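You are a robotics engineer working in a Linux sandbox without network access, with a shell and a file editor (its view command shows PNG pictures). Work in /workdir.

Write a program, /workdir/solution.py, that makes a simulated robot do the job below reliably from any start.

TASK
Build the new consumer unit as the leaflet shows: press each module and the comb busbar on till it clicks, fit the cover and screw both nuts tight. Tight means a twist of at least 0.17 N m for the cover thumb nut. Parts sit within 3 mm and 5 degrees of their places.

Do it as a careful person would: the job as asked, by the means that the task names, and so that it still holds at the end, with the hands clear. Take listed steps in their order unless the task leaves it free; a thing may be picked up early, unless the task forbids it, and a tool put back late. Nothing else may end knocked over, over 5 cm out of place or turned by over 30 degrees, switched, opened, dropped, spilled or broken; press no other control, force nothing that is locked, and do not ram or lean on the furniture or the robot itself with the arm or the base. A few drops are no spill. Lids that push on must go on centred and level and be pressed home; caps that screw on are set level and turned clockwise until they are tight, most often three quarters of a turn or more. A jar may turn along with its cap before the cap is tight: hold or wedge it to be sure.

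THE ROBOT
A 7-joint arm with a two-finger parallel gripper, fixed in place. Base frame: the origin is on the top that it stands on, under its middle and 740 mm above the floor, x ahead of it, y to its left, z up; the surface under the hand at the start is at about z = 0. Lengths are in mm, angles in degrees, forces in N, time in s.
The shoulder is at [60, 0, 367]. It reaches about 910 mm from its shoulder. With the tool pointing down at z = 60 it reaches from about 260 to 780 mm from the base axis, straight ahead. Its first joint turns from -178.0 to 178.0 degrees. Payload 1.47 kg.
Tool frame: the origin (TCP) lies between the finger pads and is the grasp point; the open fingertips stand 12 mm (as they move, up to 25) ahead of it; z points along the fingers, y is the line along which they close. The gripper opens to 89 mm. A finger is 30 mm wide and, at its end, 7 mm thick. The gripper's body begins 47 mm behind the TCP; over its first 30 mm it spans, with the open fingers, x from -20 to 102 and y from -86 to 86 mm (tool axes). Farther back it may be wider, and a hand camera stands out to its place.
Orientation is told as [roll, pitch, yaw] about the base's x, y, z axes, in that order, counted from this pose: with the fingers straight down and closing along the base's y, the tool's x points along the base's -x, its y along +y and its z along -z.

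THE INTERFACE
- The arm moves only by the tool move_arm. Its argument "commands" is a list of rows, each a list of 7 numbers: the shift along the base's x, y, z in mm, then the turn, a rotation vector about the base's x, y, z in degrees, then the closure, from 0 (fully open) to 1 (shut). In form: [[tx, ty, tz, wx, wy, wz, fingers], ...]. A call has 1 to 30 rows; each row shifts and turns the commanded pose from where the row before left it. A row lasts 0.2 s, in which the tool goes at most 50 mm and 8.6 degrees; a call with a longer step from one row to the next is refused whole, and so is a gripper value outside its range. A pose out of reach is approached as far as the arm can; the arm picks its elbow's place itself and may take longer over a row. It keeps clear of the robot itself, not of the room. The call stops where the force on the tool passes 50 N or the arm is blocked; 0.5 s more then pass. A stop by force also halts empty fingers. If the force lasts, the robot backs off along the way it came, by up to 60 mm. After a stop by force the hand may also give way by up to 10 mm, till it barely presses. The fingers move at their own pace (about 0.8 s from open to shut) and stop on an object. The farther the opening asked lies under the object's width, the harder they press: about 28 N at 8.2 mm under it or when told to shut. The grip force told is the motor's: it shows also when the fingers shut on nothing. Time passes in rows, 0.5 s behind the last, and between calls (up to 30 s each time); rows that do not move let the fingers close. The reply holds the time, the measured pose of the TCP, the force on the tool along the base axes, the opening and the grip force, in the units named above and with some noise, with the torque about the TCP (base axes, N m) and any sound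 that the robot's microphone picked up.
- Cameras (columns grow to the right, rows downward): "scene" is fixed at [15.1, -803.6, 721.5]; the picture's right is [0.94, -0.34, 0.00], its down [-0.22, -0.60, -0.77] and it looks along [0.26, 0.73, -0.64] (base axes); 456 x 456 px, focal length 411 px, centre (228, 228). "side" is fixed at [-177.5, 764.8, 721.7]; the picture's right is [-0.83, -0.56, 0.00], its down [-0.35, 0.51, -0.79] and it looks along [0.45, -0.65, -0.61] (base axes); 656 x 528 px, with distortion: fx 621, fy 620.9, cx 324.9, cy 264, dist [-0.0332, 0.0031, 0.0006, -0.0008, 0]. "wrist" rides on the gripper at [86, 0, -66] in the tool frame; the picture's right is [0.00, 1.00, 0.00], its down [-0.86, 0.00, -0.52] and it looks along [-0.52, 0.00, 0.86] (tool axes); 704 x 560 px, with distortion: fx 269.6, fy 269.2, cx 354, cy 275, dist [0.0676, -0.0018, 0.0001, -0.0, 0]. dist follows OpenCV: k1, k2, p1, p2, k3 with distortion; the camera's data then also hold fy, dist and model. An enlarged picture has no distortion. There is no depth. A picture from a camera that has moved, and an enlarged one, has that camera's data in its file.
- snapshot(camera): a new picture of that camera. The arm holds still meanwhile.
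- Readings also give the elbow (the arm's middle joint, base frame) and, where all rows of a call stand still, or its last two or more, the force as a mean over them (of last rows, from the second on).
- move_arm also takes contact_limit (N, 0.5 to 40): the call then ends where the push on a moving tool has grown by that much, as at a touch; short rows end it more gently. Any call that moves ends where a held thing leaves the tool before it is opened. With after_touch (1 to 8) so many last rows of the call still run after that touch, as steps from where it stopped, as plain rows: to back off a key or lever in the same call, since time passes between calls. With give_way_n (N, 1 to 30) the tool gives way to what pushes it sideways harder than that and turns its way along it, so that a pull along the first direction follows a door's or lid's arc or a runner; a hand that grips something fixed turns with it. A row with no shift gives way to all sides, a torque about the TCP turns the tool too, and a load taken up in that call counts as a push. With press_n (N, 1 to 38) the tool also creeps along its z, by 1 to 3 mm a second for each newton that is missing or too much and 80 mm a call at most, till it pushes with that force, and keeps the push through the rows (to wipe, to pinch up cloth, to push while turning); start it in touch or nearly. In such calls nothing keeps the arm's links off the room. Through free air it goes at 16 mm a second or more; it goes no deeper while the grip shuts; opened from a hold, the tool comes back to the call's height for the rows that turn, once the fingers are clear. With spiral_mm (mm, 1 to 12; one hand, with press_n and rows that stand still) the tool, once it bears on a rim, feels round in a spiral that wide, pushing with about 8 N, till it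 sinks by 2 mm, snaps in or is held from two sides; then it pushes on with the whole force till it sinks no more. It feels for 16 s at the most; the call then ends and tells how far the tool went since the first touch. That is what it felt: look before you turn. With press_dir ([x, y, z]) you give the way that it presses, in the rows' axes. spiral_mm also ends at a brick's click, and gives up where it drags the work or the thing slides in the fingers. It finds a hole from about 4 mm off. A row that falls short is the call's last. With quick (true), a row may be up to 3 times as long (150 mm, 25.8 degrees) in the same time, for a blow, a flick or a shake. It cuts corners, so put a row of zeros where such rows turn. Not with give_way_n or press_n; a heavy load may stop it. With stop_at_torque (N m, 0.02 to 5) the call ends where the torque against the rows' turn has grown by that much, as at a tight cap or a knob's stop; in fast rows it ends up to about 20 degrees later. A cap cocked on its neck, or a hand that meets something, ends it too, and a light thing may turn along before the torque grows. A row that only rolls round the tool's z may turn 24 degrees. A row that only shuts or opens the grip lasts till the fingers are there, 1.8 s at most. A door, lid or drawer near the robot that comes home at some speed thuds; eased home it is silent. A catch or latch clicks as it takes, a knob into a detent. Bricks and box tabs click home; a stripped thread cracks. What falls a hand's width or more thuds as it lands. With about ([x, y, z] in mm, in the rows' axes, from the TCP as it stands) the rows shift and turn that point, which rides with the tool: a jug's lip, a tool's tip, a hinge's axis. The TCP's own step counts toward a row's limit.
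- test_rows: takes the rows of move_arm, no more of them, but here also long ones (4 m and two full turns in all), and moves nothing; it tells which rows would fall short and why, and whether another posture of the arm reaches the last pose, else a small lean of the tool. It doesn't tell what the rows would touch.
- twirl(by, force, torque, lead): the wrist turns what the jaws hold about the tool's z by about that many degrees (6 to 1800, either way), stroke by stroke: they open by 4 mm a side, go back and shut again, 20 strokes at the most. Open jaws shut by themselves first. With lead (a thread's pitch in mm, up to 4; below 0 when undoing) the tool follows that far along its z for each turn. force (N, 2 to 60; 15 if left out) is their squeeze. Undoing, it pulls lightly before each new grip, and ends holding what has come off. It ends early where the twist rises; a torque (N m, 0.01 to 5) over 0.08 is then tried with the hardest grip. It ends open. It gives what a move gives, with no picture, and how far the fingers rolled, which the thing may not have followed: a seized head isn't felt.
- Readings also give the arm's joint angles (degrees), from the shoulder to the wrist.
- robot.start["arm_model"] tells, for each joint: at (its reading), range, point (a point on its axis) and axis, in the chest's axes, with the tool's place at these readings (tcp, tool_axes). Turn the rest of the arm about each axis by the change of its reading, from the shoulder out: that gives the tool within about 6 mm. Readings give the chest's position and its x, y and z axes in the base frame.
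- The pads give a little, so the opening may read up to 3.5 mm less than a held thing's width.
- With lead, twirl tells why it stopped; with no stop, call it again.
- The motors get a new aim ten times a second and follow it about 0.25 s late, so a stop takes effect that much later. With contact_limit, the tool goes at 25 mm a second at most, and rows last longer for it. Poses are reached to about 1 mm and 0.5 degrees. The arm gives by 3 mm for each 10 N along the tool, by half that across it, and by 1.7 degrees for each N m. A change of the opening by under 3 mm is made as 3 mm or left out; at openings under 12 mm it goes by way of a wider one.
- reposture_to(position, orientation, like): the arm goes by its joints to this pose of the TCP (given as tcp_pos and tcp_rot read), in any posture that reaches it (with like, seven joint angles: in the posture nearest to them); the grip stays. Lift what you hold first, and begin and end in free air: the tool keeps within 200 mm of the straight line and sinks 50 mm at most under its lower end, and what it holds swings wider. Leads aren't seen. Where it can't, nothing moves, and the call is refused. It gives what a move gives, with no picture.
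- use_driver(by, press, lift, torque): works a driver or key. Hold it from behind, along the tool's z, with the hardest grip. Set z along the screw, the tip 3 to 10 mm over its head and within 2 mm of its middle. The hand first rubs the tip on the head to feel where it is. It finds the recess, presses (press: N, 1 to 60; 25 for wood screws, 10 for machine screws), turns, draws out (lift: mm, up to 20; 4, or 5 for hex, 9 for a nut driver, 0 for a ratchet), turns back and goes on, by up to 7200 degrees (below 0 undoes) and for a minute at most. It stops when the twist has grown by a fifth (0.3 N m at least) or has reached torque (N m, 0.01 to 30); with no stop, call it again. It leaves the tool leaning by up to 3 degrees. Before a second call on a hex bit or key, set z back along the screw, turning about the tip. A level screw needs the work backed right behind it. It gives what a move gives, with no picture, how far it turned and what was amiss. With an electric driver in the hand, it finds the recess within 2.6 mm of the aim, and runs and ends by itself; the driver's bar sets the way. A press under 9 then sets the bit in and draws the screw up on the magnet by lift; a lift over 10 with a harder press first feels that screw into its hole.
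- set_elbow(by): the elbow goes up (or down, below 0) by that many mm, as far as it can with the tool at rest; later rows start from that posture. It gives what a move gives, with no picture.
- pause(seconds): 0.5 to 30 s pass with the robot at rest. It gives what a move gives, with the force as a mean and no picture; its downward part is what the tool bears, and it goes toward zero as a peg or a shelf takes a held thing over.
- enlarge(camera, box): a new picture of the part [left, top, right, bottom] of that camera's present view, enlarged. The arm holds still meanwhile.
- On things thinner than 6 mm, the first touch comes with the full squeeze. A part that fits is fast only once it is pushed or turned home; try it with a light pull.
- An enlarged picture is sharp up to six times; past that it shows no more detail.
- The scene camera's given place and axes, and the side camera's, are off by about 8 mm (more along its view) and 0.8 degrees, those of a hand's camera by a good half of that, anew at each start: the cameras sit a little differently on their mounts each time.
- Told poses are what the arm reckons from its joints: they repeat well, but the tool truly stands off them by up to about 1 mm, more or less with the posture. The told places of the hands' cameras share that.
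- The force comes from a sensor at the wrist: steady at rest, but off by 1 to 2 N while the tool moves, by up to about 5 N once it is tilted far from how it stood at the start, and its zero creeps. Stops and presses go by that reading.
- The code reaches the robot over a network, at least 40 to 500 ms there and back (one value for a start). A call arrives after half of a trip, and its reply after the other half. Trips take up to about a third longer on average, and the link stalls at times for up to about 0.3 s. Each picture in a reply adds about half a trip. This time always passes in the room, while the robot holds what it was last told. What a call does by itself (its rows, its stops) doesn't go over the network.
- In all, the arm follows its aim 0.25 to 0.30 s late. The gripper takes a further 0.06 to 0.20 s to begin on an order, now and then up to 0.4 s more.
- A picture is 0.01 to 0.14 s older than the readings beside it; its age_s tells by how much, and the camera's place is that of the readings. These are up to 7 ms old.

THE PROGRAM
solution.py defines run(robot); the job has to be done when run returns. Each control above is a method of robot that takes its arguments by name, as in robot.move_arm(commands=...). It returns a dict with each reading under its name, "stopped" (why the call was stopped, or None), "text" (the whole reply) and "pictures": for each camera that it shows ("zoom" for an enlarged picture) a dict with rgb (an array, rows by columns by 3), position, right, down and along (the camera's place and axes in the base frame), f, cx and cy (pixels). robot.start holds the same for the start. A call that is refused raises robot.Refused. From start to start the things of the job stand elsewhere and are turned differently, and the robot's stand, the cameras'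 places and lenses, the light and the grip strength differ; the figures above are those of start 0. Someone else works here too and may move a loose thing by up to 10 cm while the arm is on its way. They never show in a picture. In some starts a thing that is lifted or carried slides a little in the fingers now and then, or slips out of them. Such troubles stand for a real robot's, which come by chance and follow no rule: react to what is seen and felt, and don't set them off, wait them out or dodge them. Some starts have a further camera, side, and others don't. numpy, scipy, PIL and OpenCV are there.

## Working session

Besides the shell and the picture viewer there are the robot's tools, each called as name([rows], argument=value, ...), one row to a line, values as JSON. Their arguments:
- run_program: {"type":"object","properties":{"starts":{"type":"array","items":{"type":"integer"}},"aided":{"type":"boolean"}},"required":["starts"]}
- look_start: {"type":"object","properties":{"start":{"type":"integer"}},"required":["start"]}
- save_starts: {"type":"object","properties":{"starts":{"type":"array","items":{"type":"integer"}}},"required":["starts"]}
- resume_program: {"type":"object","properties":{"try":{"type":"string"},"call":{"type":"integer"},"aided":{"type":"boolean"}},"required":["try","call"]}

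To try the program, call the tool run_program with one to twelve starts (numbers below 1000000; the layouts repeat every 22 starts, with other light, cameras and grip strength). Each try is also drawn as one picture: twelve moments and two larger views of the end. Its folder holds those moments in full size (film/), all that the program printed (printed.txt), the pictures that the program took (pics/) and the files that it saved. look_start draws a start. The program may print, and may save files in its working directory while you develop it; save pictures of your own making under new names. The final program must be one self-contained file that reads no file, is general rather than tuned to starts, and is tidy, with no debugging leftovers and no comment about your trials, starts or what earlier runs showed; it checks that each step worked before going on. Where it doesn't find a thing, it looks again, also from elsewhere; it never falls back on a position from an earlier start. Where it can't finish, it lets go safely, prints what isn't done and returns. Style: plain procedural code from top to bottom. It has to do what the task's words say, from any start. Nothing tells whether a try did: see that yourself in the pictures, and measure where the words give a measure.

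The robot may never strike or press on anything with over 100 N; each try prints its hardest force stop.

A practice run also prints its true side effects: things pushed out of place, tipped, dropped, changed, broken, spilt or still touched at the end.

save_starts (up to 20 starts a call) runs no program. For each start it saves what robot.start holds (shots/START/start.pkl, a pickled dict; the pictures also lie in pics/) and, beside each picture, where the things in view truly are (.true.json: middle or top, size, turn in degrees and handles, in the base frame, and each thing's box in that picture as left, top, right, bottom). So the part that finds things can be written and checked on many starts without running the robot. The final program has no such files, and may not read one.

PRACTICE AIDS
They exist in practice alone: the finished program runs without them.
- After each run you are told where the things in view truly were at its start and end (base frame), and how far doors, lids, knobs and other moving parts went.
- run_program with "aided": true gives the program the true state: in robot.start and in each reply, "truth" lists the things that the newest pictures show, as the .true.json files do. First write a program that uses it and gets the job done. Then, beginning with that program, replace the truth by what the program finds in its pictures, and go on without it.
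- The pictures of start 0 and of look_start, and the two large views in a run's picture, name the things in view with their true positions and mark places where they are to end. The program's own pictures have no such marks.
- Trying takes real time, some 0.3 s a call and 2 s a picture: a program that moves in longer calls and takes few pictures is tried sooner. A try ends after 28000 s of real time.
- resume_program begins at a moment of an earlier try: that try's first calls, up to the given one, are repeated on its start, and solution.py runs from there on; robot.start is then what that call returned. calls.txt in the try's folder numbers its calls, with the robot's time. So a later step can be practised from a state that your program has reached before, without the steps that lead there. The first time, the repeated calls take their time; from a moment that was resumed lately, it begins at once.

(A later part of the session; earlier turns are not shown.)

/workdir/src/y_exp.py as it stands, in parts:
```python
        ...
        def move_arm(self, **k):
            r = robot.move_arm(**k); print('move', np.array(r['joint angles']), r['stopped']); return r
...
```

```bash
cd /workdir; sed -n 250,266p runs/039_start333/calls.txt | cut -c1-220; cat src/b_models.py | sed -n 1,200p; cat sub.py build.sh final.py
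```

```text
250 428.5 s move_arm
251 428.6 s enlarge
252 429.9 s move_arm
253 431.0 s move_arm
254 431.8 s move_arm
255 432.0 s enlarge
256 433.2 s move_arm
257 434.3 s move_arm
258 435.6 s move_arm
259 437.5 s move_arm
260 439.3 s move_arm
261 441.1 s move_arm
262 442.2 s move_arm
263 444.1 s move_arm
264 445.9 s move_arm
265 448.4 s move_arm
266 449.6 s move_arm

# ---------------------------------------------------------------- models

BLANK = 'blanking module'
# Along the rail: each module's place, its ways and its toggle's colour.
MODULES = {'isolator': (-72, 2, 'red'), 'earth leakage breaker': (-36, 2, 'black'), 'purple breaker': (-9, 1, 'purple'),
           'blue breaker': (9, 1, 'blue'), 'orange breaker': (27, 1, 'orange'), 'yellow breaker': (45, 1, 'yellow'),
           'green breaker': (63, 1, 'green'), BLANK: (81, 1, None)}
NUTS, PITCH = {'left nut': -113, 'right nut': 113}, 1.0
PAINTS = {'wood': (128, 107, 85), 'pine': (165, 137, 102), 'groove': (70, 55, 40),
          'white': (178, 177, 177), 'black': (50, 50, 52), 'slate': (76, 77, 83), 'grey': (124, 128, 134),
          'brass': (175, 145, 75), 'copper': (125, 75, 55), 'handle': (85, 108, 133),
          'red': (185, 75, 75), 'purple': (112, 82, 150), 'blue': (75, 108, 180), 'orange': (190, 112, 62),
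          'yellow': (210, 195, 80), 'green': (68, 122, 82)}
PAINT = {name: i for i, name in enumerate(PAINTS)}
RGB = np.array(list(PAINTS.values()), float)
EDGE = -1  # in place of a paint: any sharp change of lightness
TOGGLES = {name: PAINT[colour] for name, (_, _, colour) in MODULES.items() if colour}


def box(x, y, z, paint='white', round_=False):
    """One row of a shape. A range is (from, to), or one number for plus and minus that."""
    x, y, z = (sorted(r) if np.ndim(r) else (-r, r) for r in (x, y, z))
    return np.array([x[0], y[0], z[0], x[1], y[1], z[1], PAINT[paint], round_], float)


def disc(x, y, radius, z, paint):
    return box((x - radius, x + radius), (y - radius, y + radius), z, paint, True)


def module_shape(ways, colour):
    half = 9 * ways - 0.2
    body = 'white' if colour else 'grey'
    rows = [box(half, 43, (5, 45.9), body), box(half, (-43, -18.2), (0, 5), body), box(half, (18.2, 43), (0, 5), body),
            box(half, 22.5, (45.9, 65.8), body)]
    if colour:
        rows += [box(half - 2.3, (-15.2, -4.8), (65.8, 74.1), colour), box(half - 0.6, (12, 21), (65.8, 66.1), colour),
                 box(half - 1.6, (-22.8, -22.5), (52.2, 63.3), colour)]
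        for x in 18 * np.arange(ways) - 9 * (ways - 1):
            rows += [box((x - 4.4, x + 4.4), (-36.5, -33.3), (45.9, 46), 'black'), disc(x, 33, 4, (45.9, 46), 'grey'),
                     box((x - 4.5, x + 4.5), (-43.2, -43), (2, 7), 'black')]
    return np.array(rows)


def unit_shape():
    rows = [box(154, 94, (0, 18), 'wood'), box(130, 73.9, (18, 25.8), 'white'), box(91, 17.5, (25.8, 33.5), 'white')]
    rows += [box((x - 5.5, x + 5.5), 2.5, (33.5, 33.6), 'slate') for x in np.arange(-81, 82, 18)]
    for s, colour in ((-1, 'blue'), (1, 'green')):
        rows += [box(126.4, (67 * s, 70.3 * s), (25.8, 37), 'white'), box((123 * s, 126.4 * s), 70.3, (25.8, 37), 'white'),
                 box((90.8 * s, 97.7 * s), 15.8, (25.8, 51), 'slate'),
                 disc(113 * s, 0, 7, (25.8, 88.8), 'white'), disc(113 * s, 0, 3, (88.8, 103), 'white'),
                 box((13 * s, 87 * s), (53.8, 62.3), (25.8, 33.5), colour),
                 box((15.2 * s, 84.9 * s), (56, 61), (33.5, 40.3), 'brass'),
                 disc(143 * s, 83, 7.2, (18, 18.4), 'white'), disc(143 * s, -83, 7.2, (18, 18.4), 'white')]
    return np.array(rows)


def cover_shape():
    rows = [box(85.5, (38.1, 53.8), (66.6, 81.2), 'handle')]
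    for s in (-1, 1):
        rows += [box(129.4, (23.2 * s, 73.4 * s), (63, 66.6), 'white'), box((91 * s, 129.4 * s), 23.2, (63, 66.6), 'white'),
                 box(129.4, (71 * s, 73.4 * s), (0, 63), 'white'), box((127 * s, 129.4 * s), 71, (0, 63), 'white'),
                 disc(113 * s, 0, 3.9, (66.8, 67), 'black')]
    edges = [-90, -54, -18, 0, 18, 36, 54, 72, 90]
    paints = ['red', 'black', 'purple', 'blue', 'orange', 'yellow', 'green', 'grey']
    rows += [box((a + 1.45, b - 1.45), (-44.4, -31), (67.2, 67.5), p) for a, b, p in zip(edges, edges[1:], paints)]
    return np.array(rows)


def busbar_shape():
    rows = [box(52.8, 5.75, (8.3, 12.7), 'slate'), box(7.8, (-15.6, 3.9), (8.3, 22.3), 'slate')]
    return np.array(rows + [box((x - 3, x + 3), 0.55, (0, 8.3), 'copper') for x in np.arange(-45, 46, 18)])


def nut_shape():
    return np.array([disc(0, 0, 12.5, (7.6, 20.2), 'black'), disc(0, 0, 8.2, (0, 7.6), 'brass')])


def fingertip(gap):
    """How far the fingertips stand ahead of the TCP."""
    return np.sqrt(55 ** 2 - (gap / 2 - 8.9) ** 2) - 30


def hand_shape(gap):
    """The gripper in its tool frame; the last two rows are the camera and its strut."""
    finger = [(15, (0, 7.5), (-40, 0)), (9, (7, 13), (-40, -8)), (14.5, (0, 20), (-56, -37)),
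              (7.5, (12, 36), (-72, -50)), (7.5, (20, 42), (-100, -66))]
    rows = [box(x, s * (gap / 2 + np.array(y)), fingertip(gap) + np.array(z), 'black') for x, y, z in finger for s in (-1, 1)]
    return np.array(rows + [box((-24, 31), 52, (-80, -46), 'white'), box(38, 52, (-185, -80), 'white'),
                            box((-56, -30), 17, (-120, -82), 'black'), box((70, 106), 14, (-100, -63), 'black'),
                            box((37, 80), 6, (-125, -88), 'black')])


def bounds(shape):
    return np.array([shape[:, :3].min(0), shape[:, 3:6].max(0)])


def shifted(shape, offset):
    return shape + np.r_[offset, offset, 0, 0]


def corners(shape):
    return np.vstack([shape[:, list(columns)] for columns in itertools.product((0, 3), (1, 4), (2, 5))])


def middle(thing):
    return apply(thing['pose'], bounds(thing['shape']).mean(0))


def size_of(thing):
    return np.ptp(bounds(thing['shape']), axis=0).max()


def solid_rows(shape):
    return shape[(shape[:, 3:6] - shape[:, :3]).min(1) > 0.6]


def resting_poses(shape):
    """The poses in which a shape lies still on a level top, its middle over the origin; the steadiest first."""
    solid = solid_rows(shape)
    points = corners(solid)
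    weight = np.average((solid[:, :3] + solid[:, 3:6]) / 2, 0, np.prod(solid[:, 3:6] - solid[:, :3], 1))
    rests = []
    for normal in np.unique(ConvexHull(points).equations[:, :3].round(6) + 0.0, axis=0):
        R = Rotation.align_vectors([[0, 0, -1]], [normal])[0].as_matrix()
        around = (points - weight) @ R.T
        height = -around[:, 2].min()
        margin = -ConvexHull(around[around[:, 2] < 0.01 - height, :2]).equations[:, 2].max()
        if margin > 0.1 * height:
            centre = R @ bounds(shape).mean(0)
            rests.append((margin / height, pose(R, (-centre[0], -centre[1], height - (R @ weight)[2]))))
    return [T for _, T in sorted(rests, key=lambda rest: -rest[0])]


def make_thing(name, shape, paint, rests=None, solid=None):
    return {'name': name, 'shape': shape, 'paint': PAINT[paint], 'pose': None, 'opaque': True,
            'solid': solid_rows(shape) if solid is None else solid, 'rests': rests or resting_poses(shape)}


def make_parts():
    """The things to look for, by name. Modules may also stand in a slotted stand, the busbar in a grooved block."""
    raised = shift(z=8)
    sheet = np.array([box(210, (0, 306), (-3, 0), 'white')])
    prop = np.array([box(210, y, z, 'white') for y, z in (((0, 306), (-40, 0)), ((20, 250), (-100, 0)), ((50, 190), (-170, 0)))])
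    block = np.array([box(60, (-30.2, -2.2), (0, 16), 'pine'), box(60, 2.2, (0, 15.8), 'groove'),
                      box(60, (2.2, 19.8), (0, 16), 'pine')])
    parts = [make_thing('unit', unit_shape(), 'white', [shift()]),
             make_thing('leaflet', sheet, 'white', [shift(y=-78, z=2) @ turn(x=59.2)], prop),
             make_thing('cover', cover_shape(), 'white', [shift()])]
    for name, (_, ways, colour) in MODULES.items():
        shape = module_shape(ways, colour)
        parts.append(make_thing(name, shape, 'white' if colour else 'grey', [raised] + resting_poses(shape)))
    parts.append(dict(make_thing('block', block, 'pine', [shift(y=5.2)]), opaque=False))
    parts.append(make_thing('busbar', busbar_shape(), 'slate', [raised] + resting_poses(busbar_shape())))
    nut_rests = [shift(), shift(z=20.2) @ turn(x=180), shift(y=10, z=12.5) @ turn(x=90)]
    parts += [make_thing(name, nut_shape(), 'black', nut_rests) for name in NUTS]
    return {part['name']: part for part in parts}


def add_fixture(name, rows, T=np.eye(4), opaque=True):
    """Add something to keep clear of. One that isn't opaque is a mere zone, which hides nothing in a picture."""
    things[name] = {'name': name, 'shape': np.array(rows), 'solid': np.array(rows), 'pose': T, 'opaque': opaque}


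def obstacles(*skipped):
    return [thing for thing in things.values() if thing['pose'] is not None and not any(thing is other for other in skipped)]


def scenery(*skipped):
    return [thing for thing in obstacles(*skipped) if thing['opaque']]


def clearance(shape, poses, things, limit=40.0):
    """The least gap between a shape and the things, for each pose of the shape; limit where it is wider."""
    poses = np.reshape(poses, (-1, 4, 4))
    gaps = np.full(len(poses), limit)
    half = (shape[:, 3:6] - shape[:, :3]) / 2
    centres = np.einsum('pij,nj->pni', poses[:, :3, :3], shape[:, :3] + half) + poses[:, None, :3, 3]
    for thing in things:
        R, solid = thing['pose'][:3, :3], thing['solid']
        local, (low, high) = (centres - thing['pose'][:3, 3]) @ R, bounds(solid)
        p, n = np.nonzero(np.linalg.norm(local - local.clip(low, high), axis=2) - np.linalg.norm(half, axis=1) < gaps[:, None])
        size = (solid[:, 3:6] - solid[:, :3]) / 2
        between = local[p, n][:, None] - solid[:, :3] - size
        rough = np.linalg.norm(np.maximum(np.abs(between) - size, 0), axis=2) - np.linalg.norm(half[n], axis=1)[:, None]
        k, m = np.nonzero(rough < gaps[p, None])
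        if len(k):
            own = poses[:, :3, :3].transpose(0, 2, 1) @ R
            crossed = unit(np.cross(own[:, :, None], np.eye(3)) + 1e-6).reshape(-1, 9, 3)
            axes = np.concatenate([own, np.broadcast_to(np.eye(3), own.shape), crossed], 1)
            spans, axes = np.abs(axes @ own.transpose(0, 2, 1))[p[k]], axes[p[k]]
            gap = (np.abs(axes @ between[k, m, :, None]) - np.abs(axes) @ size[m, :, None] - spans @ half[n[k], :, None])
            np.minimum.at(gaps, p[k], gap.max(1)[:, 0])
    return gaps


def sub(f,a,b):
    f='/workdir/src/'+{'a':'a_head','b':'b_models','c':'c_vision','d':'d_detect','e':'e_plan','f':'f_motion','g':'g_steps','h':'h_job','z':'z_dev'}[f]+'.py'
    s=open(f).read(); assert s.count(a)==1,(f,a,s.count(a)); open(f,'w').write(s.replace(a,b))
#!/bin/sh
# build.sh [dev files...] : concatenates the sources into solution.py
cd /workdir; cat src/[a-h]_*.py "$@" > solution.py
"""Clean build: the sources without their log lines."""
import glob, re
parts = [re.sub(r'(?m)^ *log\(.*\n', '', open(f).read()).strip('\n') for f in sorted(glob.glob('/workdir/src/[a-h]_*.py'))]
open('/workdir/solution.py', 'w').write(re.sub(r'\n{4,}', '\n\n\n', '\n\n\n'.join(parts)) + '\n')
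```

```bash
cd /workdir && cat > solution.py <<'EOF'
def run(robot):
    shut, ajar = 1 - 35 / 88.7, 1 - 49 / 88.7
    def show(tag, r):
        print(tag, r['time_s'], r['tcp_pos'], r['tcp_rot'], r['force'], r['finger_gap'], r['stopped'], 'snap' in r['text'])
        return 'snap' in r['text']
    def press(g, f):
        return show(f, robot.move_arm(commands=[[0] * 6 + [g]] * 6, press_n=f, press_dir=[0, 0, -1]))
    show('start', dict(robot.start, stopped=None))
    press(shut, 3)
    show('open', robot.move_arm(commands=[[0] * 6 + [ajar]] * 3))
    press(ajar, 8)
    show('shut', robot.move_arm(commands=[[0] * 6 + [shut]] * 3))
    for f in (22, 30, 37, 38):
        if press(shut, f): break
    press(shut, 3)
EOF
```

```text
(no output)
```

resume_program(try="039_start333", call=260)

```text
start 333: the program ran to its end; ended at 456 s after 9 calls; force stops 0; side effects: cu orange is still touched; picture: runs/042_start333/film.png
truly, at the start (base frame, mm): consumer unit cover middle [517.0, 390.0, 41.0], turned 16.0 degrees; red isolator switch middle [233.0, 584.0, 18.0], turned -84.0 degrees; earth leakage breaker middle [269.0, -208.0, 46.0], turned -88.0 degrees; purple toggle breaker middle [266.0, -109.0, 46.0], turned -88.0 degrees; blue toggle breaker middle [220.0, 299.0, 46.0], turned -85.0 degrees; orange toggle breaker middle [271.0, -262.0, 46.0], turned -88.0 degrees; yellow toggle breaker middle [207.0, 451.0, 46.0], turned -85.0 degrees; green toggle breaker middle [267.0, -154.0, 46.0], turned -88.0 degrees; grey blanking module middle [217.0, 344.0, 41.0], turned -85.0 degrees; comb busbar middle [409.0, -110.0, 8.0], turned -91.0 degrees; cover thumb nut middle [441.0, -263.0, 11.0], turned 7.0 degrees; cover thumb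 nut middle [423.0, -320.0, 11.0], turned 42.0 degrees; slotted stand middle [214.0, 375.0, 11.0], turned -85.0 degrees; consumer unit leaflet middle [547.0, -12.0, 133.0], turned -88.0 degrees
truly, at the end (base frame, mm): consumer unit cover middle [517.0, 390.0, 41.0], turned 16.0 degrees; red isolator switch middle [310.0, 172.0, 67.0], turned -90.0 degrees; earth leakage breaker middle [310.0, 136.0, 67.0], turned -90.0 degrees; purple toggle breaker middle [310.0, 109.0, 67.0], turned -90.0 degrees; blue toggle breaker middle [310.0, 91.0, 67.0], turned -90.0 degrees; orange toggle breaker middle [310.0, 70.0, 67.0], turned -90.0 degrees; yellow toggle breaker middle [207.0, 451.0, 46.0], turned -85.0 degrees; green toggle breaker middle [267.0, -154.0, 46.0], turned -88.0 degrees; grey blanking module middle [217.0, 344.0, 41.0], turned -85.0 degrees; comb busbar middle [409.0, -110.0, 8.0], turned -91.0 degrees; cover thumb nut middle [441.0, -263.0, 11.0], turned 7.0 degrees; cover thumb nut middle [423.0, -320.0, 11.0], turned 42.0 degrees; grooved block middle [369.0, -150.0, 8.0], turned -89.0 degrees; consumer unit leaflet middle [547.0, -12.0, 133.0], turned -88.0 degrees; slotted stand middle [269.0, -186.0, 11.0], turned -88.0 degrees; slotted stand middle [214.0, 375.0, 11.0], turned -85.0 degrees
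start 439.3 [310.3, 63.8, 101.3] [-0.2, -0.8, 89.8] [-7.1, -3.1, 21.4] 45.1 None False
3 441.1 [310.3, 63.9, 101.3] [-0.3, -0.5, 89.8] [0.1, -0.3, 0.5] 45.1 None False
open 442.6 [310.3, 64.0, 101.3] [0.1, -0.2, 89.8] [0.2, -0.3, 0.6] 49.2 None False
8 444.9 [311.5, 63.9, 98.1] [0.0, -0.2, 89.8] [-0.3, -0.2, 7.5] 48.7 None False
shut 446.4 [310.4, 64.0, 99.1] [0.0, -0.2, 89.8] [-4.0, -1.5, 11.3] 44.9 None False
22 448.2 [310.5, 64.1, 99.0] [0.0, -0.2, 89.9] [-6.6, -2.6, 22.2] 44.9 None False
30 450.1 [310.6, 64.1, 99.0] [0.0, -0.2, 89.9] [-8.1, -2.4, 25.0] 44.9 None False
37 451.9 [310.5, 64.1, 98.9] [0.0, -0.3, 89.9] [-12.1, -2.9, 37.5] 44.9 None False
38 453.8 [310.6, 64.1, 98.9] [0.0, -0.3, 89.9] [-14.8, -4.6, 43.4] 44.9 None False
3 455.6 [310.5, 64.1, 99.0] [0.0, -0.3, 89.9] [-1.5, -0.8, 4.7] 44.9 None False
```

```bash
cd /workdir && cp old/final_038.py solution.py; ls runs/039_start333 runs/042_start333; ls runs/039_start333/pics | head -100 | tr '\n' ' '; cat runs/039_start333/printed.txt; sed -n 235,280p runs/039_start333/calls.txt | tr '\n' ';'; cat clean.py
```

```text
runs/039_start333:
calls.txt
film
film.png
pics
printed.txt
solution.py

runs/042_start333:
calls.txt
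film
film.png
printed.txt
solution.py
000_scene.json 000_scene.png 000_side.json 000_side.png 000_wrist.json 000_wrist.png 004_zoom.json 004_zoom.png 006_zoom.json 006_zoom.png 009_zoom.json 009_zoom.png 011_zoom.json 011_zoom.png 013_zoom.json 013_zoom.png 016_zoom.json 016_zoom.png 018_zoom.json 018_zoom.png 021_zoom.json 021_zoom.png 025_zoom.json 025_zoom.png 027_zoom.json 027_zoom.png 030_zoom.json 030_zoom.png 032_zoom.json 032_zoom.png 034_zoom.json 034_zoom.png 037_zoom.json 037_zoom.png 041_zoom.json 041_zoom.png 043_zoom.json 043_zoom.png 047_zoom.json 047_zoom.png 063_zoom.json 063_zoom.png 076_zoom.json 076_zoom.png 078_zoom.json 078_zoom.png 082_zoom.json 082_zoom.png 098_zoom.json 098_zoom.png 102_zoom.json 102_zoom.png 107_zoom.json 107_zoom.png 118_zoom.json 118_zoom.png 120_zoom.json 120_zoom.png 123_zoom.json 123_zoom.png 125_zoom.json 125_zoom.png 128_zoom.json 128_zoom.png 142_zoom.json 142_zoom.png 148_zoom.json 148_zoom.png 155_zoom.json 155_zoom.png 167_zoom.json 167_zoom.png 169_zoom.json 169_zoom.png 171_zoom.json 171_zoom.png 173_zoom.json 173_zoom.png 177_zoom.json 177_zoom.png 189_zoom.json 189_zoom.png 193_zoom.json 193_zoom.png 199_zoom.json 199_zoom.png 209_zoom.json 209_zoom.png 211_zoom.json 211_zoom.png 213_zoom.json 213_zoom.png 216_zoom.json 216_zoom.png 219_zoom.json 219_zoom.png 233_zoom.json 233_zoom.png 239_zoom.json 239_zoom.png The consumer unit is built.
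235 407.8 s move_arm;236 409.2 s move_arm;237 410.2 s move_arm;238 411.3 s move_arm;239 413.1 s move_arm;240 414.4 s move_arm;241 416.0 s move_arm;242 417.7 s reposture_to;243 419.0 s reposture_to;244 420.3 s reposture_to;245 420.4 s enlarge;246 421.6 s move_arm;247 422.7 s move_arm;248 423.7 s move_arm;249 424.7 s move_arm;250 428.5 s move_arm;251 428.6 s enlarge;252 429.9 s move_arm;253 431.0 s move_arm;254 431.8 s move_arm;255 432.0 s enlarge;256 433.2 s move_arm;257 434.3 s move_arm;258 435.6 s move_arm;259 437.5 s move_arm;260 439.3 s move_arm;261 441.1 s move_arm;262 442.2 s move_arm;263 444.1 s move_arm;264 445.9 s move_arm;265 448.4 s move_arm;266 449.6 s move_arm;267 451.1 s move_arm;268 452.9 s reposture_to;269 453.0 s enlarge;270 456.2 s reposture_to;271 456.3 s enlarge;272 459.5 s reposture_to;273 459.6 s enlarge;274 463.3 s reposture_to;275 463.4 s enlarge;276 468.6 s move_arm;277 470.0 s reposture_to;278 470.1 s enlarge;279 474.7 s move_arm;280 476.2 s move_arm;# clean.py: views of a clean-build run, from its pics folder
from dev3 import *
import dev3,json
def picviews(run,gap=88.7):
    V=[]
    for f in sorted(glob.glob(f'/workdir/runs/{run}/pics/*zoom.png'),key=lambda f:int(os.path.basename(f).split('_')[0])):
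        p=json.load(open(f[:-3]+'json')); told=pose(Rotation.from_matrix(np.c_[p['right'],p['down'],p['along']]).as_matrix(),p['position'])
        V.append(Pic(file=f,K=lens_of(p),told=told,hand=[dict(shape=hand_shape(gap)[:-2],pose=told@inv(CAMERA_ON_TOOL))],likeness={}))
    return V
class Pic(dict):
    def __missing__(self,k):
        if k!='image': raise KeyError(k)
        self[k]=cv2.GaussianBlur(cv2.imread(self['file'])[...,::-1].astype(np.float32),(0,0),.8); return self[k]
def fresh():
    things.clear(); things.update(make_parts())
    add_fixture('pedestal', [box((-215, 141), (-130, 219), (70, 101), 'slate'), disc(0, 0, 110, (0, 70), 'slate'), disc(-90, 180, 45, (101, 1200), 'slate')])
    add_fixture('column', [disc(60, 0, 65, (101, 430), 'white')]); prepare_parts()
    state.update(held=None,built=['unit'],shunned=[],missed=[],mount=np.eye(4),height_slack=10,bench=np.array([[0,0,-1e3]]))
def replay(V,n=8):
    fresh(); it=iter(V[n:n+6]); dev3.viewpoints=lambda *a:range(6); dev3.travel=lambda *a:0; dev3.look=lambda *a:next(it); dev3.lift=lambda *a:0; dev3.survey=lambda *a:V[:n]
    explore(None)
if __name__=='__main__':
    V=picviews(sys.argv[1]); replay(V); print(state['white'],state['bench'])
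    pickle.dump(({n:t['pose'] for n,t in things.items()},state),open('st.pkl','wb'))
```

```bash
cd /workdir && python -c "
import cv2,numpy as np
ims=[cv2.imread(f'runs/039_start333/pics/{n}_zoom.png') for n in (251,255,269,271)]
ims=[cv2.resize(i,(640,509)) for i in ims]
cv2.imwrite('v/a.png',np.vstack([np.hstack(ims[:2]),np.hstack(ims[2:])]))"
```

```text
[ WARN:0@0.036] global loadsave.cpp:275 findDecoder imread_('runs/039_start333/pics/269_zoom.png'): can't open/read file: check file path/integrity
[ WARN:0@0.036] global loadsave.cpp:275 findDecoder imread_('runs/039_start333/pics/271_zoom.png'): can't open/read file: check file path/integrity
Traceback (most recent call last):
  File "<string>", line 4, in <module>
    ims=[cv2.resize(i,(640,509)) for i in ims]
         ~~~~~~~~~~^^^^^^^^^^^^^
cv2.error: OpenCV(4.12.0) /io/opencv/modules/imgproc/src/resize.cpp:4208: error: (-215:Assertion failed) !ssize.empty() in function 'resize'
```

View /workdir/v/a.png

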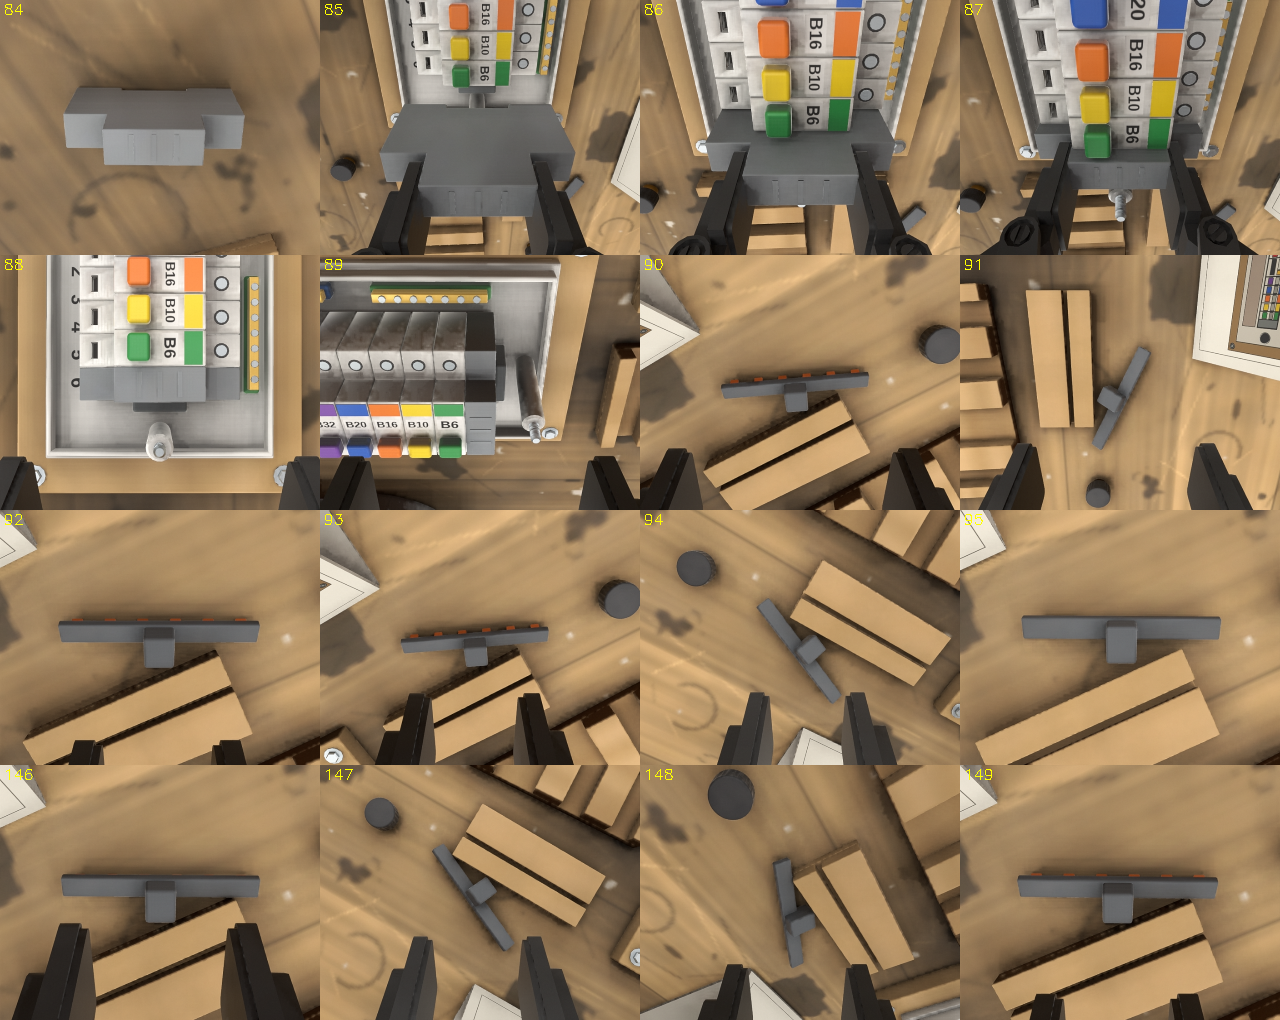

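```bash
cd /workdir && ls runs/039_start333/film runs/042_start333/film; python -c "
import cv2,glob
for r in ('039_start333','042_start333'):
    for f in sorted(glob.glob(f'runs/{r}/film/*'))[-3:]+[f'runs/{r}/film.png']: print(f,cv2.imread(f).shape)"; for d in runs/04[01]_*; do echo $d; cat $d/printed.txt; done
```

```text
runs/039_start333/film:
00_0s.png
01_25s.png
02_114s.png
03_147s.png
04_212s.png
05_266s.png
06_371s.png
07_459s.png
08_629s.png
09_776s.png
10_1143s.png
11_1255s.png

runs/042_start333/film:
00_437s.png
01_437s.png
02_437s.png
03_437s.png
04_437s.png
05_437s.png
06_456s.png
07_456s.png
08_456s.png
09_456s.png
10_456s.png
11_456s.png
runs/039_start333/film/09_776s.png (400, 640, 3)
runs/039_start333/film/10_1143s.png (400, 640, 3)
runs/039_start333/film/11_1255s.png (400, 640, 3)
runs/039_start333/film.png (1000, 1280, 3)
runs/042_start333/film/09_456s.png (400, 640, 3)
runs/042_start333/film/10_456s.png (400, 640, 3)
runs/042_start333/film/11_456s.png (400, 640, 3)
runs/042_start333/film.png (1000, 1280, 3)
runs/040_start333
start [310.3, 63.8, 101.3] [-7.1, -3.1, 21.4] 45.1
22 441.1 [310.3, 63.8, 101.2] [-0.2, -0.8, 89.8] [-7.1, -2.9, 21.0] 45.1 None False
30 443.0 [310.4, 63.8, 101.1] [0.0, -0.9, 89.8] [-9.1, -4.7, 29.6] 45.1 None False
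37 444.8 [310.8, 62.9, 98.7] [0.0, -0.5, 90.0] [-10.5, -5.6, 35.2] 44.9 None False
38 446.6 [310.8, 63.0, 98.6] [0.0, -0.5, 90.0] [-10.8, -5.9, 37.3] 44.9 None False
3 448.5 [310.3, 64.4, 100.2] [0.1, 3.6, 0.5]
runs/041_start333
start [310.3, 63.8, 101.3] [-7.1, -3.1, 21.4] 45.1
30 441.1 [310.4, 63.8, 101.1] [0.0, -0.9, 89.9] [-9.2, -4.8, 29.6] 45.1 None False
37 443.0 [310.5, 62.6, 98.7] [0.0, -0.6, 90.0] [-11.1, -5.6, 37.0] 44.9 None False
38 444.8 [310.5, 62.7, 98.6] [0.0, -0.5, 90.0] [-11.8, -4.6, 36.9] 44.9 None False
3 446.6 [310.0, 64.2, 100.2] [1.2, 1.4, 0.3]
```

View /workdir/runs/039_start333/film.png

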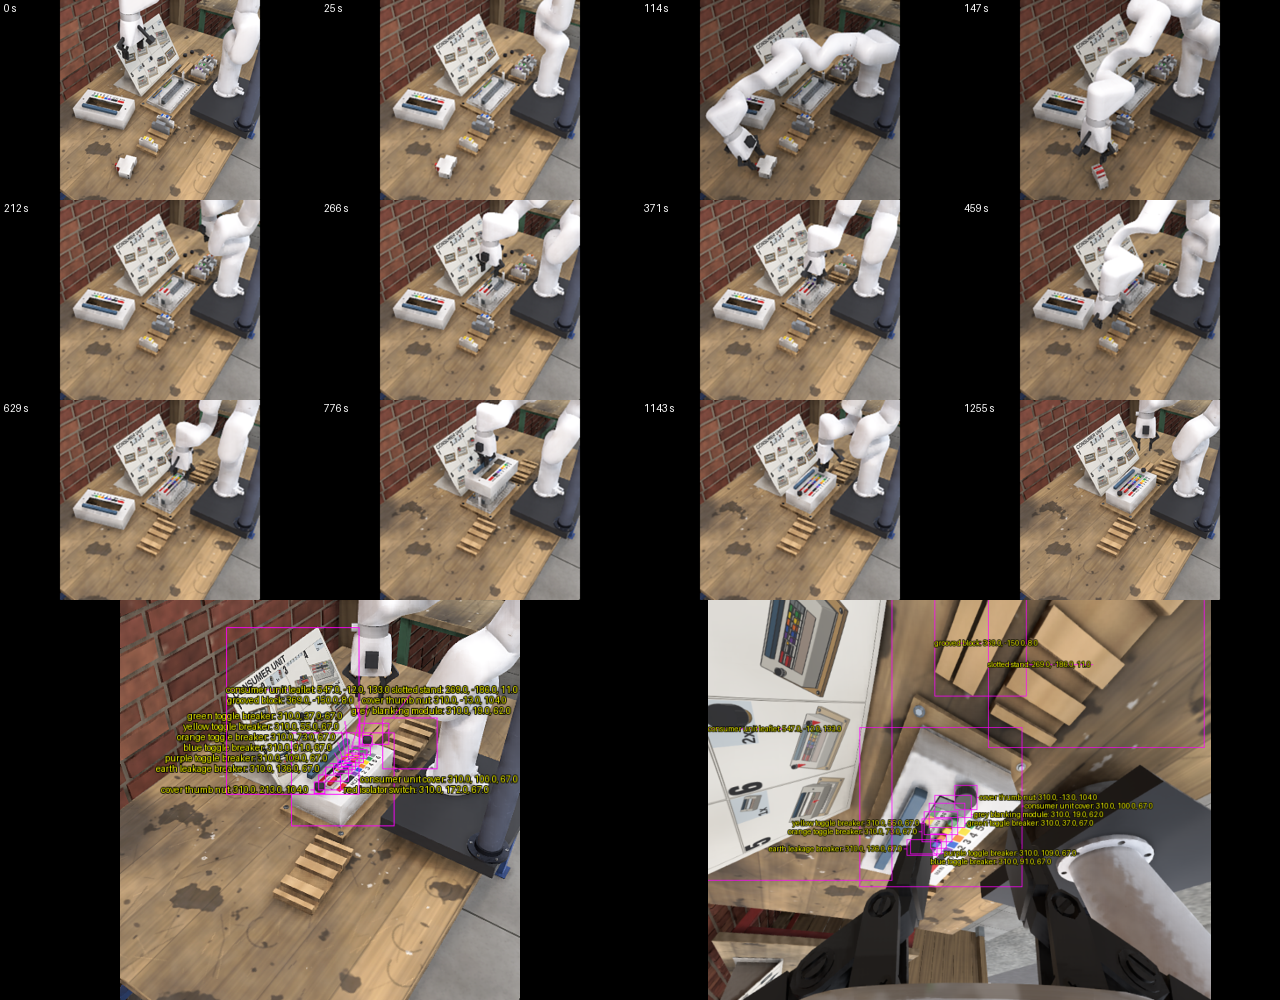

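```bash
cd /workdir && cat > solution.py <<'EOF'
def run(robot):
    shut, ajar = 1 - 35 / 88.7, 1 - 49 / 88.7
    def show(tag, r):
        print(tag, r['time_s'], r['tcp_pos'], r['tcp_rot'], r['force'], r['finger_gap'], r['stopped'], 'snap' in r['text'])
        return 'snap' in r['text']
    def press(g, f, dy=0):
        return show(f, robot.move_arm(commands=[[0, dy, 0, 0, 0, 0, g]] + [[0] * 6 + [g]] * 5, press_n=f, press_dir=[0, 0, -1]))
    for k in range(4):
        press(shut, 3)
        press(shut, 3, 0.7)
        if any(press(shut, f) for f in (22, 30, 37)): break
    press(shut, 3)
EOF
```

```text
(no output)
```

resume_program(try="039_start333", call=260)

```text
start 333: the program ran to its end; ended at 451 s after 6 calls; force stops 0; side effects: cu orange is still touched; picture: runs/043_start333/film.png
truly, at the start (base frame, mm): consumer unit cover middle [517.0, 390.0, 41.0], turned 16.0 degrees; red isolator switch middle [233.0, 584.0, 18.0], turned -84.0 degrees; earth leakage breaker middle [269.0, -208.0, 46.0], turned -88.0 degrees; purple toggle breaker middle [266.0, -109.0, 46.0], turned -88.0 degrees; blue toggle breaker middle [220.0, 299.0, 46.0], turned -85.0 degrees; orange toggle breaker middle [271.0, -262.0, 46.0], turned -88.0 degrees; yellow toggle breaker middle [207.0, 451.0, 46.0], turned -85.0 degrees; green toggle breaker middle [267.0, -154.0, 46.0], turned -88.0 degrees; grey blanking module middle [217.0, 344.0, 41.0], turned -85.0 degrees; comb busbar middle [409.0, -110.0, 8.0], turned -91.0 degrees; cover thumb nut middle [441.0, -263.0, 11.0], turned 7.0 degrees; cover thumb nut middle [423.0, -320.0, 11.0], turned 42.0 degrees; slotted stand middle [214.0, 375.0, 11.0], turned -85.0 degrees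; consumer unit leaflet middle [547.0, -12.0, 133.0], turned -88.0 degrees
truly, at the end (base frame, mm): consumer unit cover middle [517.0, 390.0, 41.0], turned 16.0 degrees; red isolator switch middle [310.0, 172.0, 67.0], turned -90.0 degrees; earth leakage breaker middle [310.0, 136.0, 67.0], turned -90.0 degrees; purple toggle breaker middle [310.0, 109.0, 67.0], turned -90.0 degrees; blue toggle breaker middle [310.0, 91.0, 67.0], turned -90.0 degrees; orange toggle breaker middle [310.0, 73.0, 67.0], turned -90.0 degrees; yellow toggle breaker middle [207.0, 451.0, 46.0], turned -85.0 degrees; green toggle breaker middle [267.0, -154.0, 46.0], turned -88.0 degrees; grey blanking module middle [217.0, 344.0, 41.0], turned -85.0 degrees; comb busbar middle [409.0, -110.0, 8.0], turned -91.0 degrees; cover thumb nut middle [441.0, -263.0, 11.0], turned 7.0 degrees; cover thumb nut middle [423.0, -320.0, 11.0], turned 42.0 degrees; grooved block middle [369.0, -150.0, 8.0], turned -89.0 degrees; consumer unit leaflet middle [547.0, -12.0, 133.0], turned -88.0 degrees; slotted stand middle [269.0, -186.0, 11.0], turned -88.0 degrees; slotted stand middle [214.0, 375.0, 11.0], turned -85.0 degrees
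3 441.1 [310.3, 63.9, 101.3] [-0.3, -0.5, 89.8] [0.1, -0.3, 0.5] 45.1 None False
3 443.0 [310.0, 64.2, 101.1] [-0.3, -0.5, 89.8] [-0.1, -0.2, 0.8] 45.1 None False
22 444.8 [310.4, 64.1, 101.0] [0.1, -0.7, 89.9] [-6.6, -2.6, 19.9] 45.1 None False
30 446.6 [310.5, 64.1, 100.8] [0.3, -0.8, 90.0] [-8.9, -4.3, 28.9] 45.1 None False
37 448.5 [310.6, 65.6, 99.0] [0.1, -0.5, 90.0] [-12.0, 1.4, 35.8] 44.9 None True
3 450.5 [310.3, 65.6, 99.1] [-0.1, -0.5, 90.0] [-0.6, 4.6, -0.2] 44.9 None False
```

```bash
cd /workdir && cp old/final_038.py solution.py; grep -c "didn't get down" runs/0[2-3]*/printed.txt | grep -v ':0'; for f in $(grep -l "didn't get down" runs/0[23]*/printed.txt); do echo "== $f"; cut -c1-90 $f | uniq -c | head -8; done 2>/dev/null | head -90; cat src/z_dev.py | head -60; cat reg.py
```

```text
runs/022_start107/printed.txt:13
runs/024_start138/printed.txt:1
runs/025_start145/printed.txt:1
runs/025_start151/printed.txt:1
runs/025_start160/printed.txt:1
runs/029_start182/printed.txt:1
runs/032_start205/printed.txt:2
runs/033_start205/printed.txt:2
runs/035_start307/printed.txt:1
runs/036_start313/printed.txt:1
runs/037_start323/printed.txt:1
runs/039_start332/printed.txt:20
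== runs/022_start107/printed.txt
      3 earth leakage breaker: it met something on its way down to the bench
      1 blanking module: it didn't click
     13 right nut: the fingers didn't get down to it
      1 Stopped, since the right nut can't be fitted. Not fitted: right nut.
      1 [808 v176 1716s] cpu 181.56 built 11
== runs/024_start138/printed.txt
      1 blue breaker: the fingers didn't get down to it
      1 blanking module: DROPPED on purpose
      1 cover: DROPPED on purpose
      1 [705 v142 1747s] cpu 216.66 built 12
== runs/025_start145/printed.txt
      1 cover: the fingers didn't get down to it
     13 cover: there is no way to move it
      1 Stopped, since the cover can't be fitted. Not fitted: cover, left nut, right nut.
      1 [584 v128 1094s] cpu 278.06 built 9
== runs/025_start151/printed.txt
      1 isolator: it has moved in the fingers
      1 earth leakage breaker: the fingers didn't get down to it
      1 earth leakage breaker: it has moved in the fingers
      1 purple breaker: it has moved in the fingers
      2 blue breaker: it has moved in the fingers
      1 orange breaker: it has moved in the fingers
      1 yellow breaker: it has moved in the fingers
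      2 blanking module: it has moved in the fingers
== runs/025_start160/printed.txt
      1 earth leakage breaker: it slipped out of the fingers
      1 blue breaker: the fingers didn't get down to it
      1 orange breaker: it has moved in the fingers
      1 yellow breaker: it has moved in the fingers
      1 blanking module: it has moved in the fingers
      1 blanking module: it slipped out of the fingers
      1 blanking module: it didn't click
      2 busbar: it has moved in the fingers
== runs/029_start182/printed.txt
      1 isolator: it has moved in the fingers
      1 blue breaker: the fingers didn't get down to it
      1 blue breaker: it has moved in the fingers
      1 blanking module: it has moved in the fingers
      1 blanking module: it didn't click
      1 busbar: it has moved in the fingers
      1 cover: it has moved in the fingers
      1 [780 v146 1666s] cpu 236.69 built 12
== runs/032_start205/printed.txt
      1 earth leakage breaker: the fingers didn't get down to it
      1 blue breaker: the arm stopped on its way (stopped in row 1: the arm was blocked (arm near 
      2 blanking module: it isn't where it was
      1 blanking module: the fingers didn't close on it as they should
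      1 blanking module: the fingers didn't get down to it
      5 blanking module: it isn't where it was
      2 blanking module: the fingers didn't close on it as they should
      2 blanking module: it isn't where it was
== runs/033_start205/printed.txt
      1 blanking module: the fingers didn't get down to it
      1 blanking module: it isn't where it was
      1 blanking module: the fingers didn't get down to it
      9 blanking module: it isn't where it was
      1 blanking module: the fingers didn't close on it as they should
      1 blanking module: it didn't click
      1 blanking module: it doesn't sit in its place
      1 blanking module: it has moved in the fingers
== runs/035_start307/printed.txt
      1 isolator: the fingers didn't get down to it
      1 busbar: it has moved in the fingers
      1 The consumer unit is built.
== runs/036_start313/printed.txt
      1 isolator: the fingers didn't get down to it
      1 isolator: it slipped out of the fingers
      1 isolator: it has moved in the fingers
      1 blue breaker: it has moved in the fingers
      2 cover: it has moved in the fingers
      1 The consumer unit is built.
== runs/037_start323/printed.txt
      1 busbar: the fingers didn't get down to it
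      1 The consumer unit is built.
== runs/039_start332/printed.txt
     20 busbar: the fingers didn't get down to it
      1 Stopped, since the busbar can't be fitted. Not fitted: busbar, cover, left nut, right nut.


import pickle, time, traceback
np.set_printoptions(precision=1, suppress=True, linewidth=200)
DEV = {'views': [], 'truth': [], 'tag': '', 't': 0, 'calls': 0, 'log': [], 'last': None}
_look, _note, _swing, _run = look, note, swing, run
def _fmt(x):
    if isinstance(x, (float, np.floating)): return '%.2f' % x
    if isinstance(x, tuple): x = np.array(x)
    if isinstance(x, np.ndarray) and x.shape == (4, 4): return '%s %s' % (x[:3, 3], rotvec(x[:3, :3]))
    return str(x).replace('\n', ' | ')
def log(*a):
    a = list(a)
    if a[0] == 'reach':
        if not a[1]: return
        a[1] = 'TOUCH' if 'force on the tool changed' in a[1] else a[1]
    if a[0] == 'in hand':
        part, H = a[2:]; change = H @ inv(part['in_hand']); c = apply(part['in_hand'], bounds(part['shape']).mean(0))
        a[2:] = [apply(change, c) - c, rotvec(change[:3, :3])]
    elif len(a) > 2 and isinstance(a[1], dict):
        T = a[2]
        a[1:3] = [a[1]['name'][:8], None if T is None else '%s yaw %.0f up %s' % (middle(dict(a[1], pose=T)).round(1), heading(T), T[2, :3].round(1))]
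    if a[0] == '=====': DEV['tag'] = a[1]
    DEV['log'].append('[%d v%d %.0fs] ' % (DEV['calls'], len(DEV['views']) - 1, DEV['t']) + ' '.join(_fmt(x) for x in a))
def look(robot, points=None):
    v = _look(robot, points)
    DEV['views'].append(dict(jpg=cv2.imencode('.jpg', v['image'].round().astype(np.uint8), [1, 95, cv2.IMWRITE_JPEG_SAMPLING_FACTOR, cv2.IMWRITE_JPEG_SAMPLING_FACTOR_444])[1], K=v['K'], told=v['told'], hand=v['hand'], tag=DEV['tag'], mount=state['mount'],
                             poses={n: t['pose'] for n, t in things.items()}, held=state['held'] and state['held']['name'], t=DEV['t'], tool=state['tool'], joints=state['joints'], gap=state['gap'], built=list(state['built']), truth=DEV.get('lasttruth'), call=DEV['calls']))
    return v
def swing(robot, joints):
    _swing(robot, joints)
    if np.abs(joints - state['joints'])[[1, 3, 4, 5, 6]].max() > 15: log('swing off', joints.round(), state['joints'].round())
class Spy:
    def __init__(self, robot): self.r = robot
    def __getattr__(self, name):
        f = getattr(self.r, name)
        if name in ('start', 'Refused'): return f
        def call(**k):
            try: r = f(**k)
            except self.r.Refused as e:
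                log('REFUSED', name, np.array(k.get('like', [])).round(), 'from', state['joints'].round(), str(e)[:30]); raise
            if name == 'reposture_to' and np.abs(np.array(r['joint angles']) - k['like']).max() > 8: log('drift', np.array(k['like']).round(), np.array(r['joint angles']).round())
            DEV['calls'] += 1; DEV['t'] = r.get('time_s', DEV['t'])
            if 'truth' in r: DEV['lasttruth'] = r['truth']
            if name != 'enlarge': DEV['reply'] = r
            if len(DEV['views']) < 14: DEV['truth'] += r.get('truth', [])
            s = [l for l in r['text'].split('\n') if any(w in l.lower() for w in ('sound', 'thud', 'click', 'crack', 'heard'))]
            if s: log('SOUND', s)
            if r.get('stopped') and 'contact_limit' not in k: log('STOP', name, r['stopped'], r.get('tcp_pos'), r.get('finger_gap'), np.array(r['joint angles']).round())
            return r
        return call
def run(robot):
    t0 = time.process_time(); DEV['tag'] = 'survey'
    try:
        _run(Spy(robot))
    except Exception:
        print(traceback.format_exc()[-500:]); log(traceback.format_exc())
    finally:
        log('cpu', time.process_time() - t0, 'built', len(state['built']) - 1); print(DEV['log'][-1])
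        open('log.txt', 'w').write('\n'.join(DEV['log']) + '\n')
# reg.py k n out [patterns]: redo explore() offline on recorded runs (one for each start) and compare with the layout's truth
from clean import *
import dev3,tr
S={}
def lg(*a):
    if a[0]=='find': S[a[1]['name']]=a[3]
    if a[0]=='calibration':
        S.setdefault('n','%d/%.2f'%(sum(x>.66 for x in a[1]),max(a[1]))); S['cal']='%s %.2f'%(S['n'],max(a[1]))
dev3.log=lg
runs={}
for d in sorted(os.listdir('runs')):
    if int(d[:3])>=22 and (os.path.exists(f'runs/{d}/o.pkl') or int(d[:3])>=32) and d[:3] not in('026','027','030','031','033'): runs.setdefault(int(d.split('start')[1]),d)
todo=[runs[s] for s in sorted(runs,reverse=True) if len(sys.argv)<5 or str(s) in sys.argv[4:]][int(sys.argv[1])::int(sys.argv[2])]
out=open(sys.argv[3],'a')
for d in todo:
  try:
    t0=time.time(); s=int(d.split('start')[1]); t=tlist(tr.truth(s)); S.clear()
    if os.path.exists(f'runs/{d}/o.pkl'):
        V,_=loadrun(d); n=next(i for i,v in enumerate(V) if v['poses']['unit'] is not None)
    else: V=picviews(d); n=8
    replay(V,n); o=''
    for name,th in things.items():
        if 'rests' not in th or name=='unit': continue
        c=[x for a,x in t if a in name and (name!='block' or a=='block')]
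        if th['pose'] is None: o+=' %s:NONE(%.2f)'%(name[:4],S.get(name,-1)); continue
        e=min([np.linalg.norm(middle(th)-x['centre']) for x in c] or [-1])
        o+=' %s%.0f'%(name[:3] if name[:2]=='bl' else name[:2],100*S.get(name,0))+('!%d'%e if e>6 and name!='leaflet' else '')
    pickle.dump(({n:t['pose'] for n,t in things.items()},state),open(f'st/{s}.pkl','wb'))
    print(s,S['cal'],o,file=out,flush=True)
    for v in V: v.clear()
  except Exception as e: print(d,'ERR',repr(e)[:100],file=out,flush=True)
```

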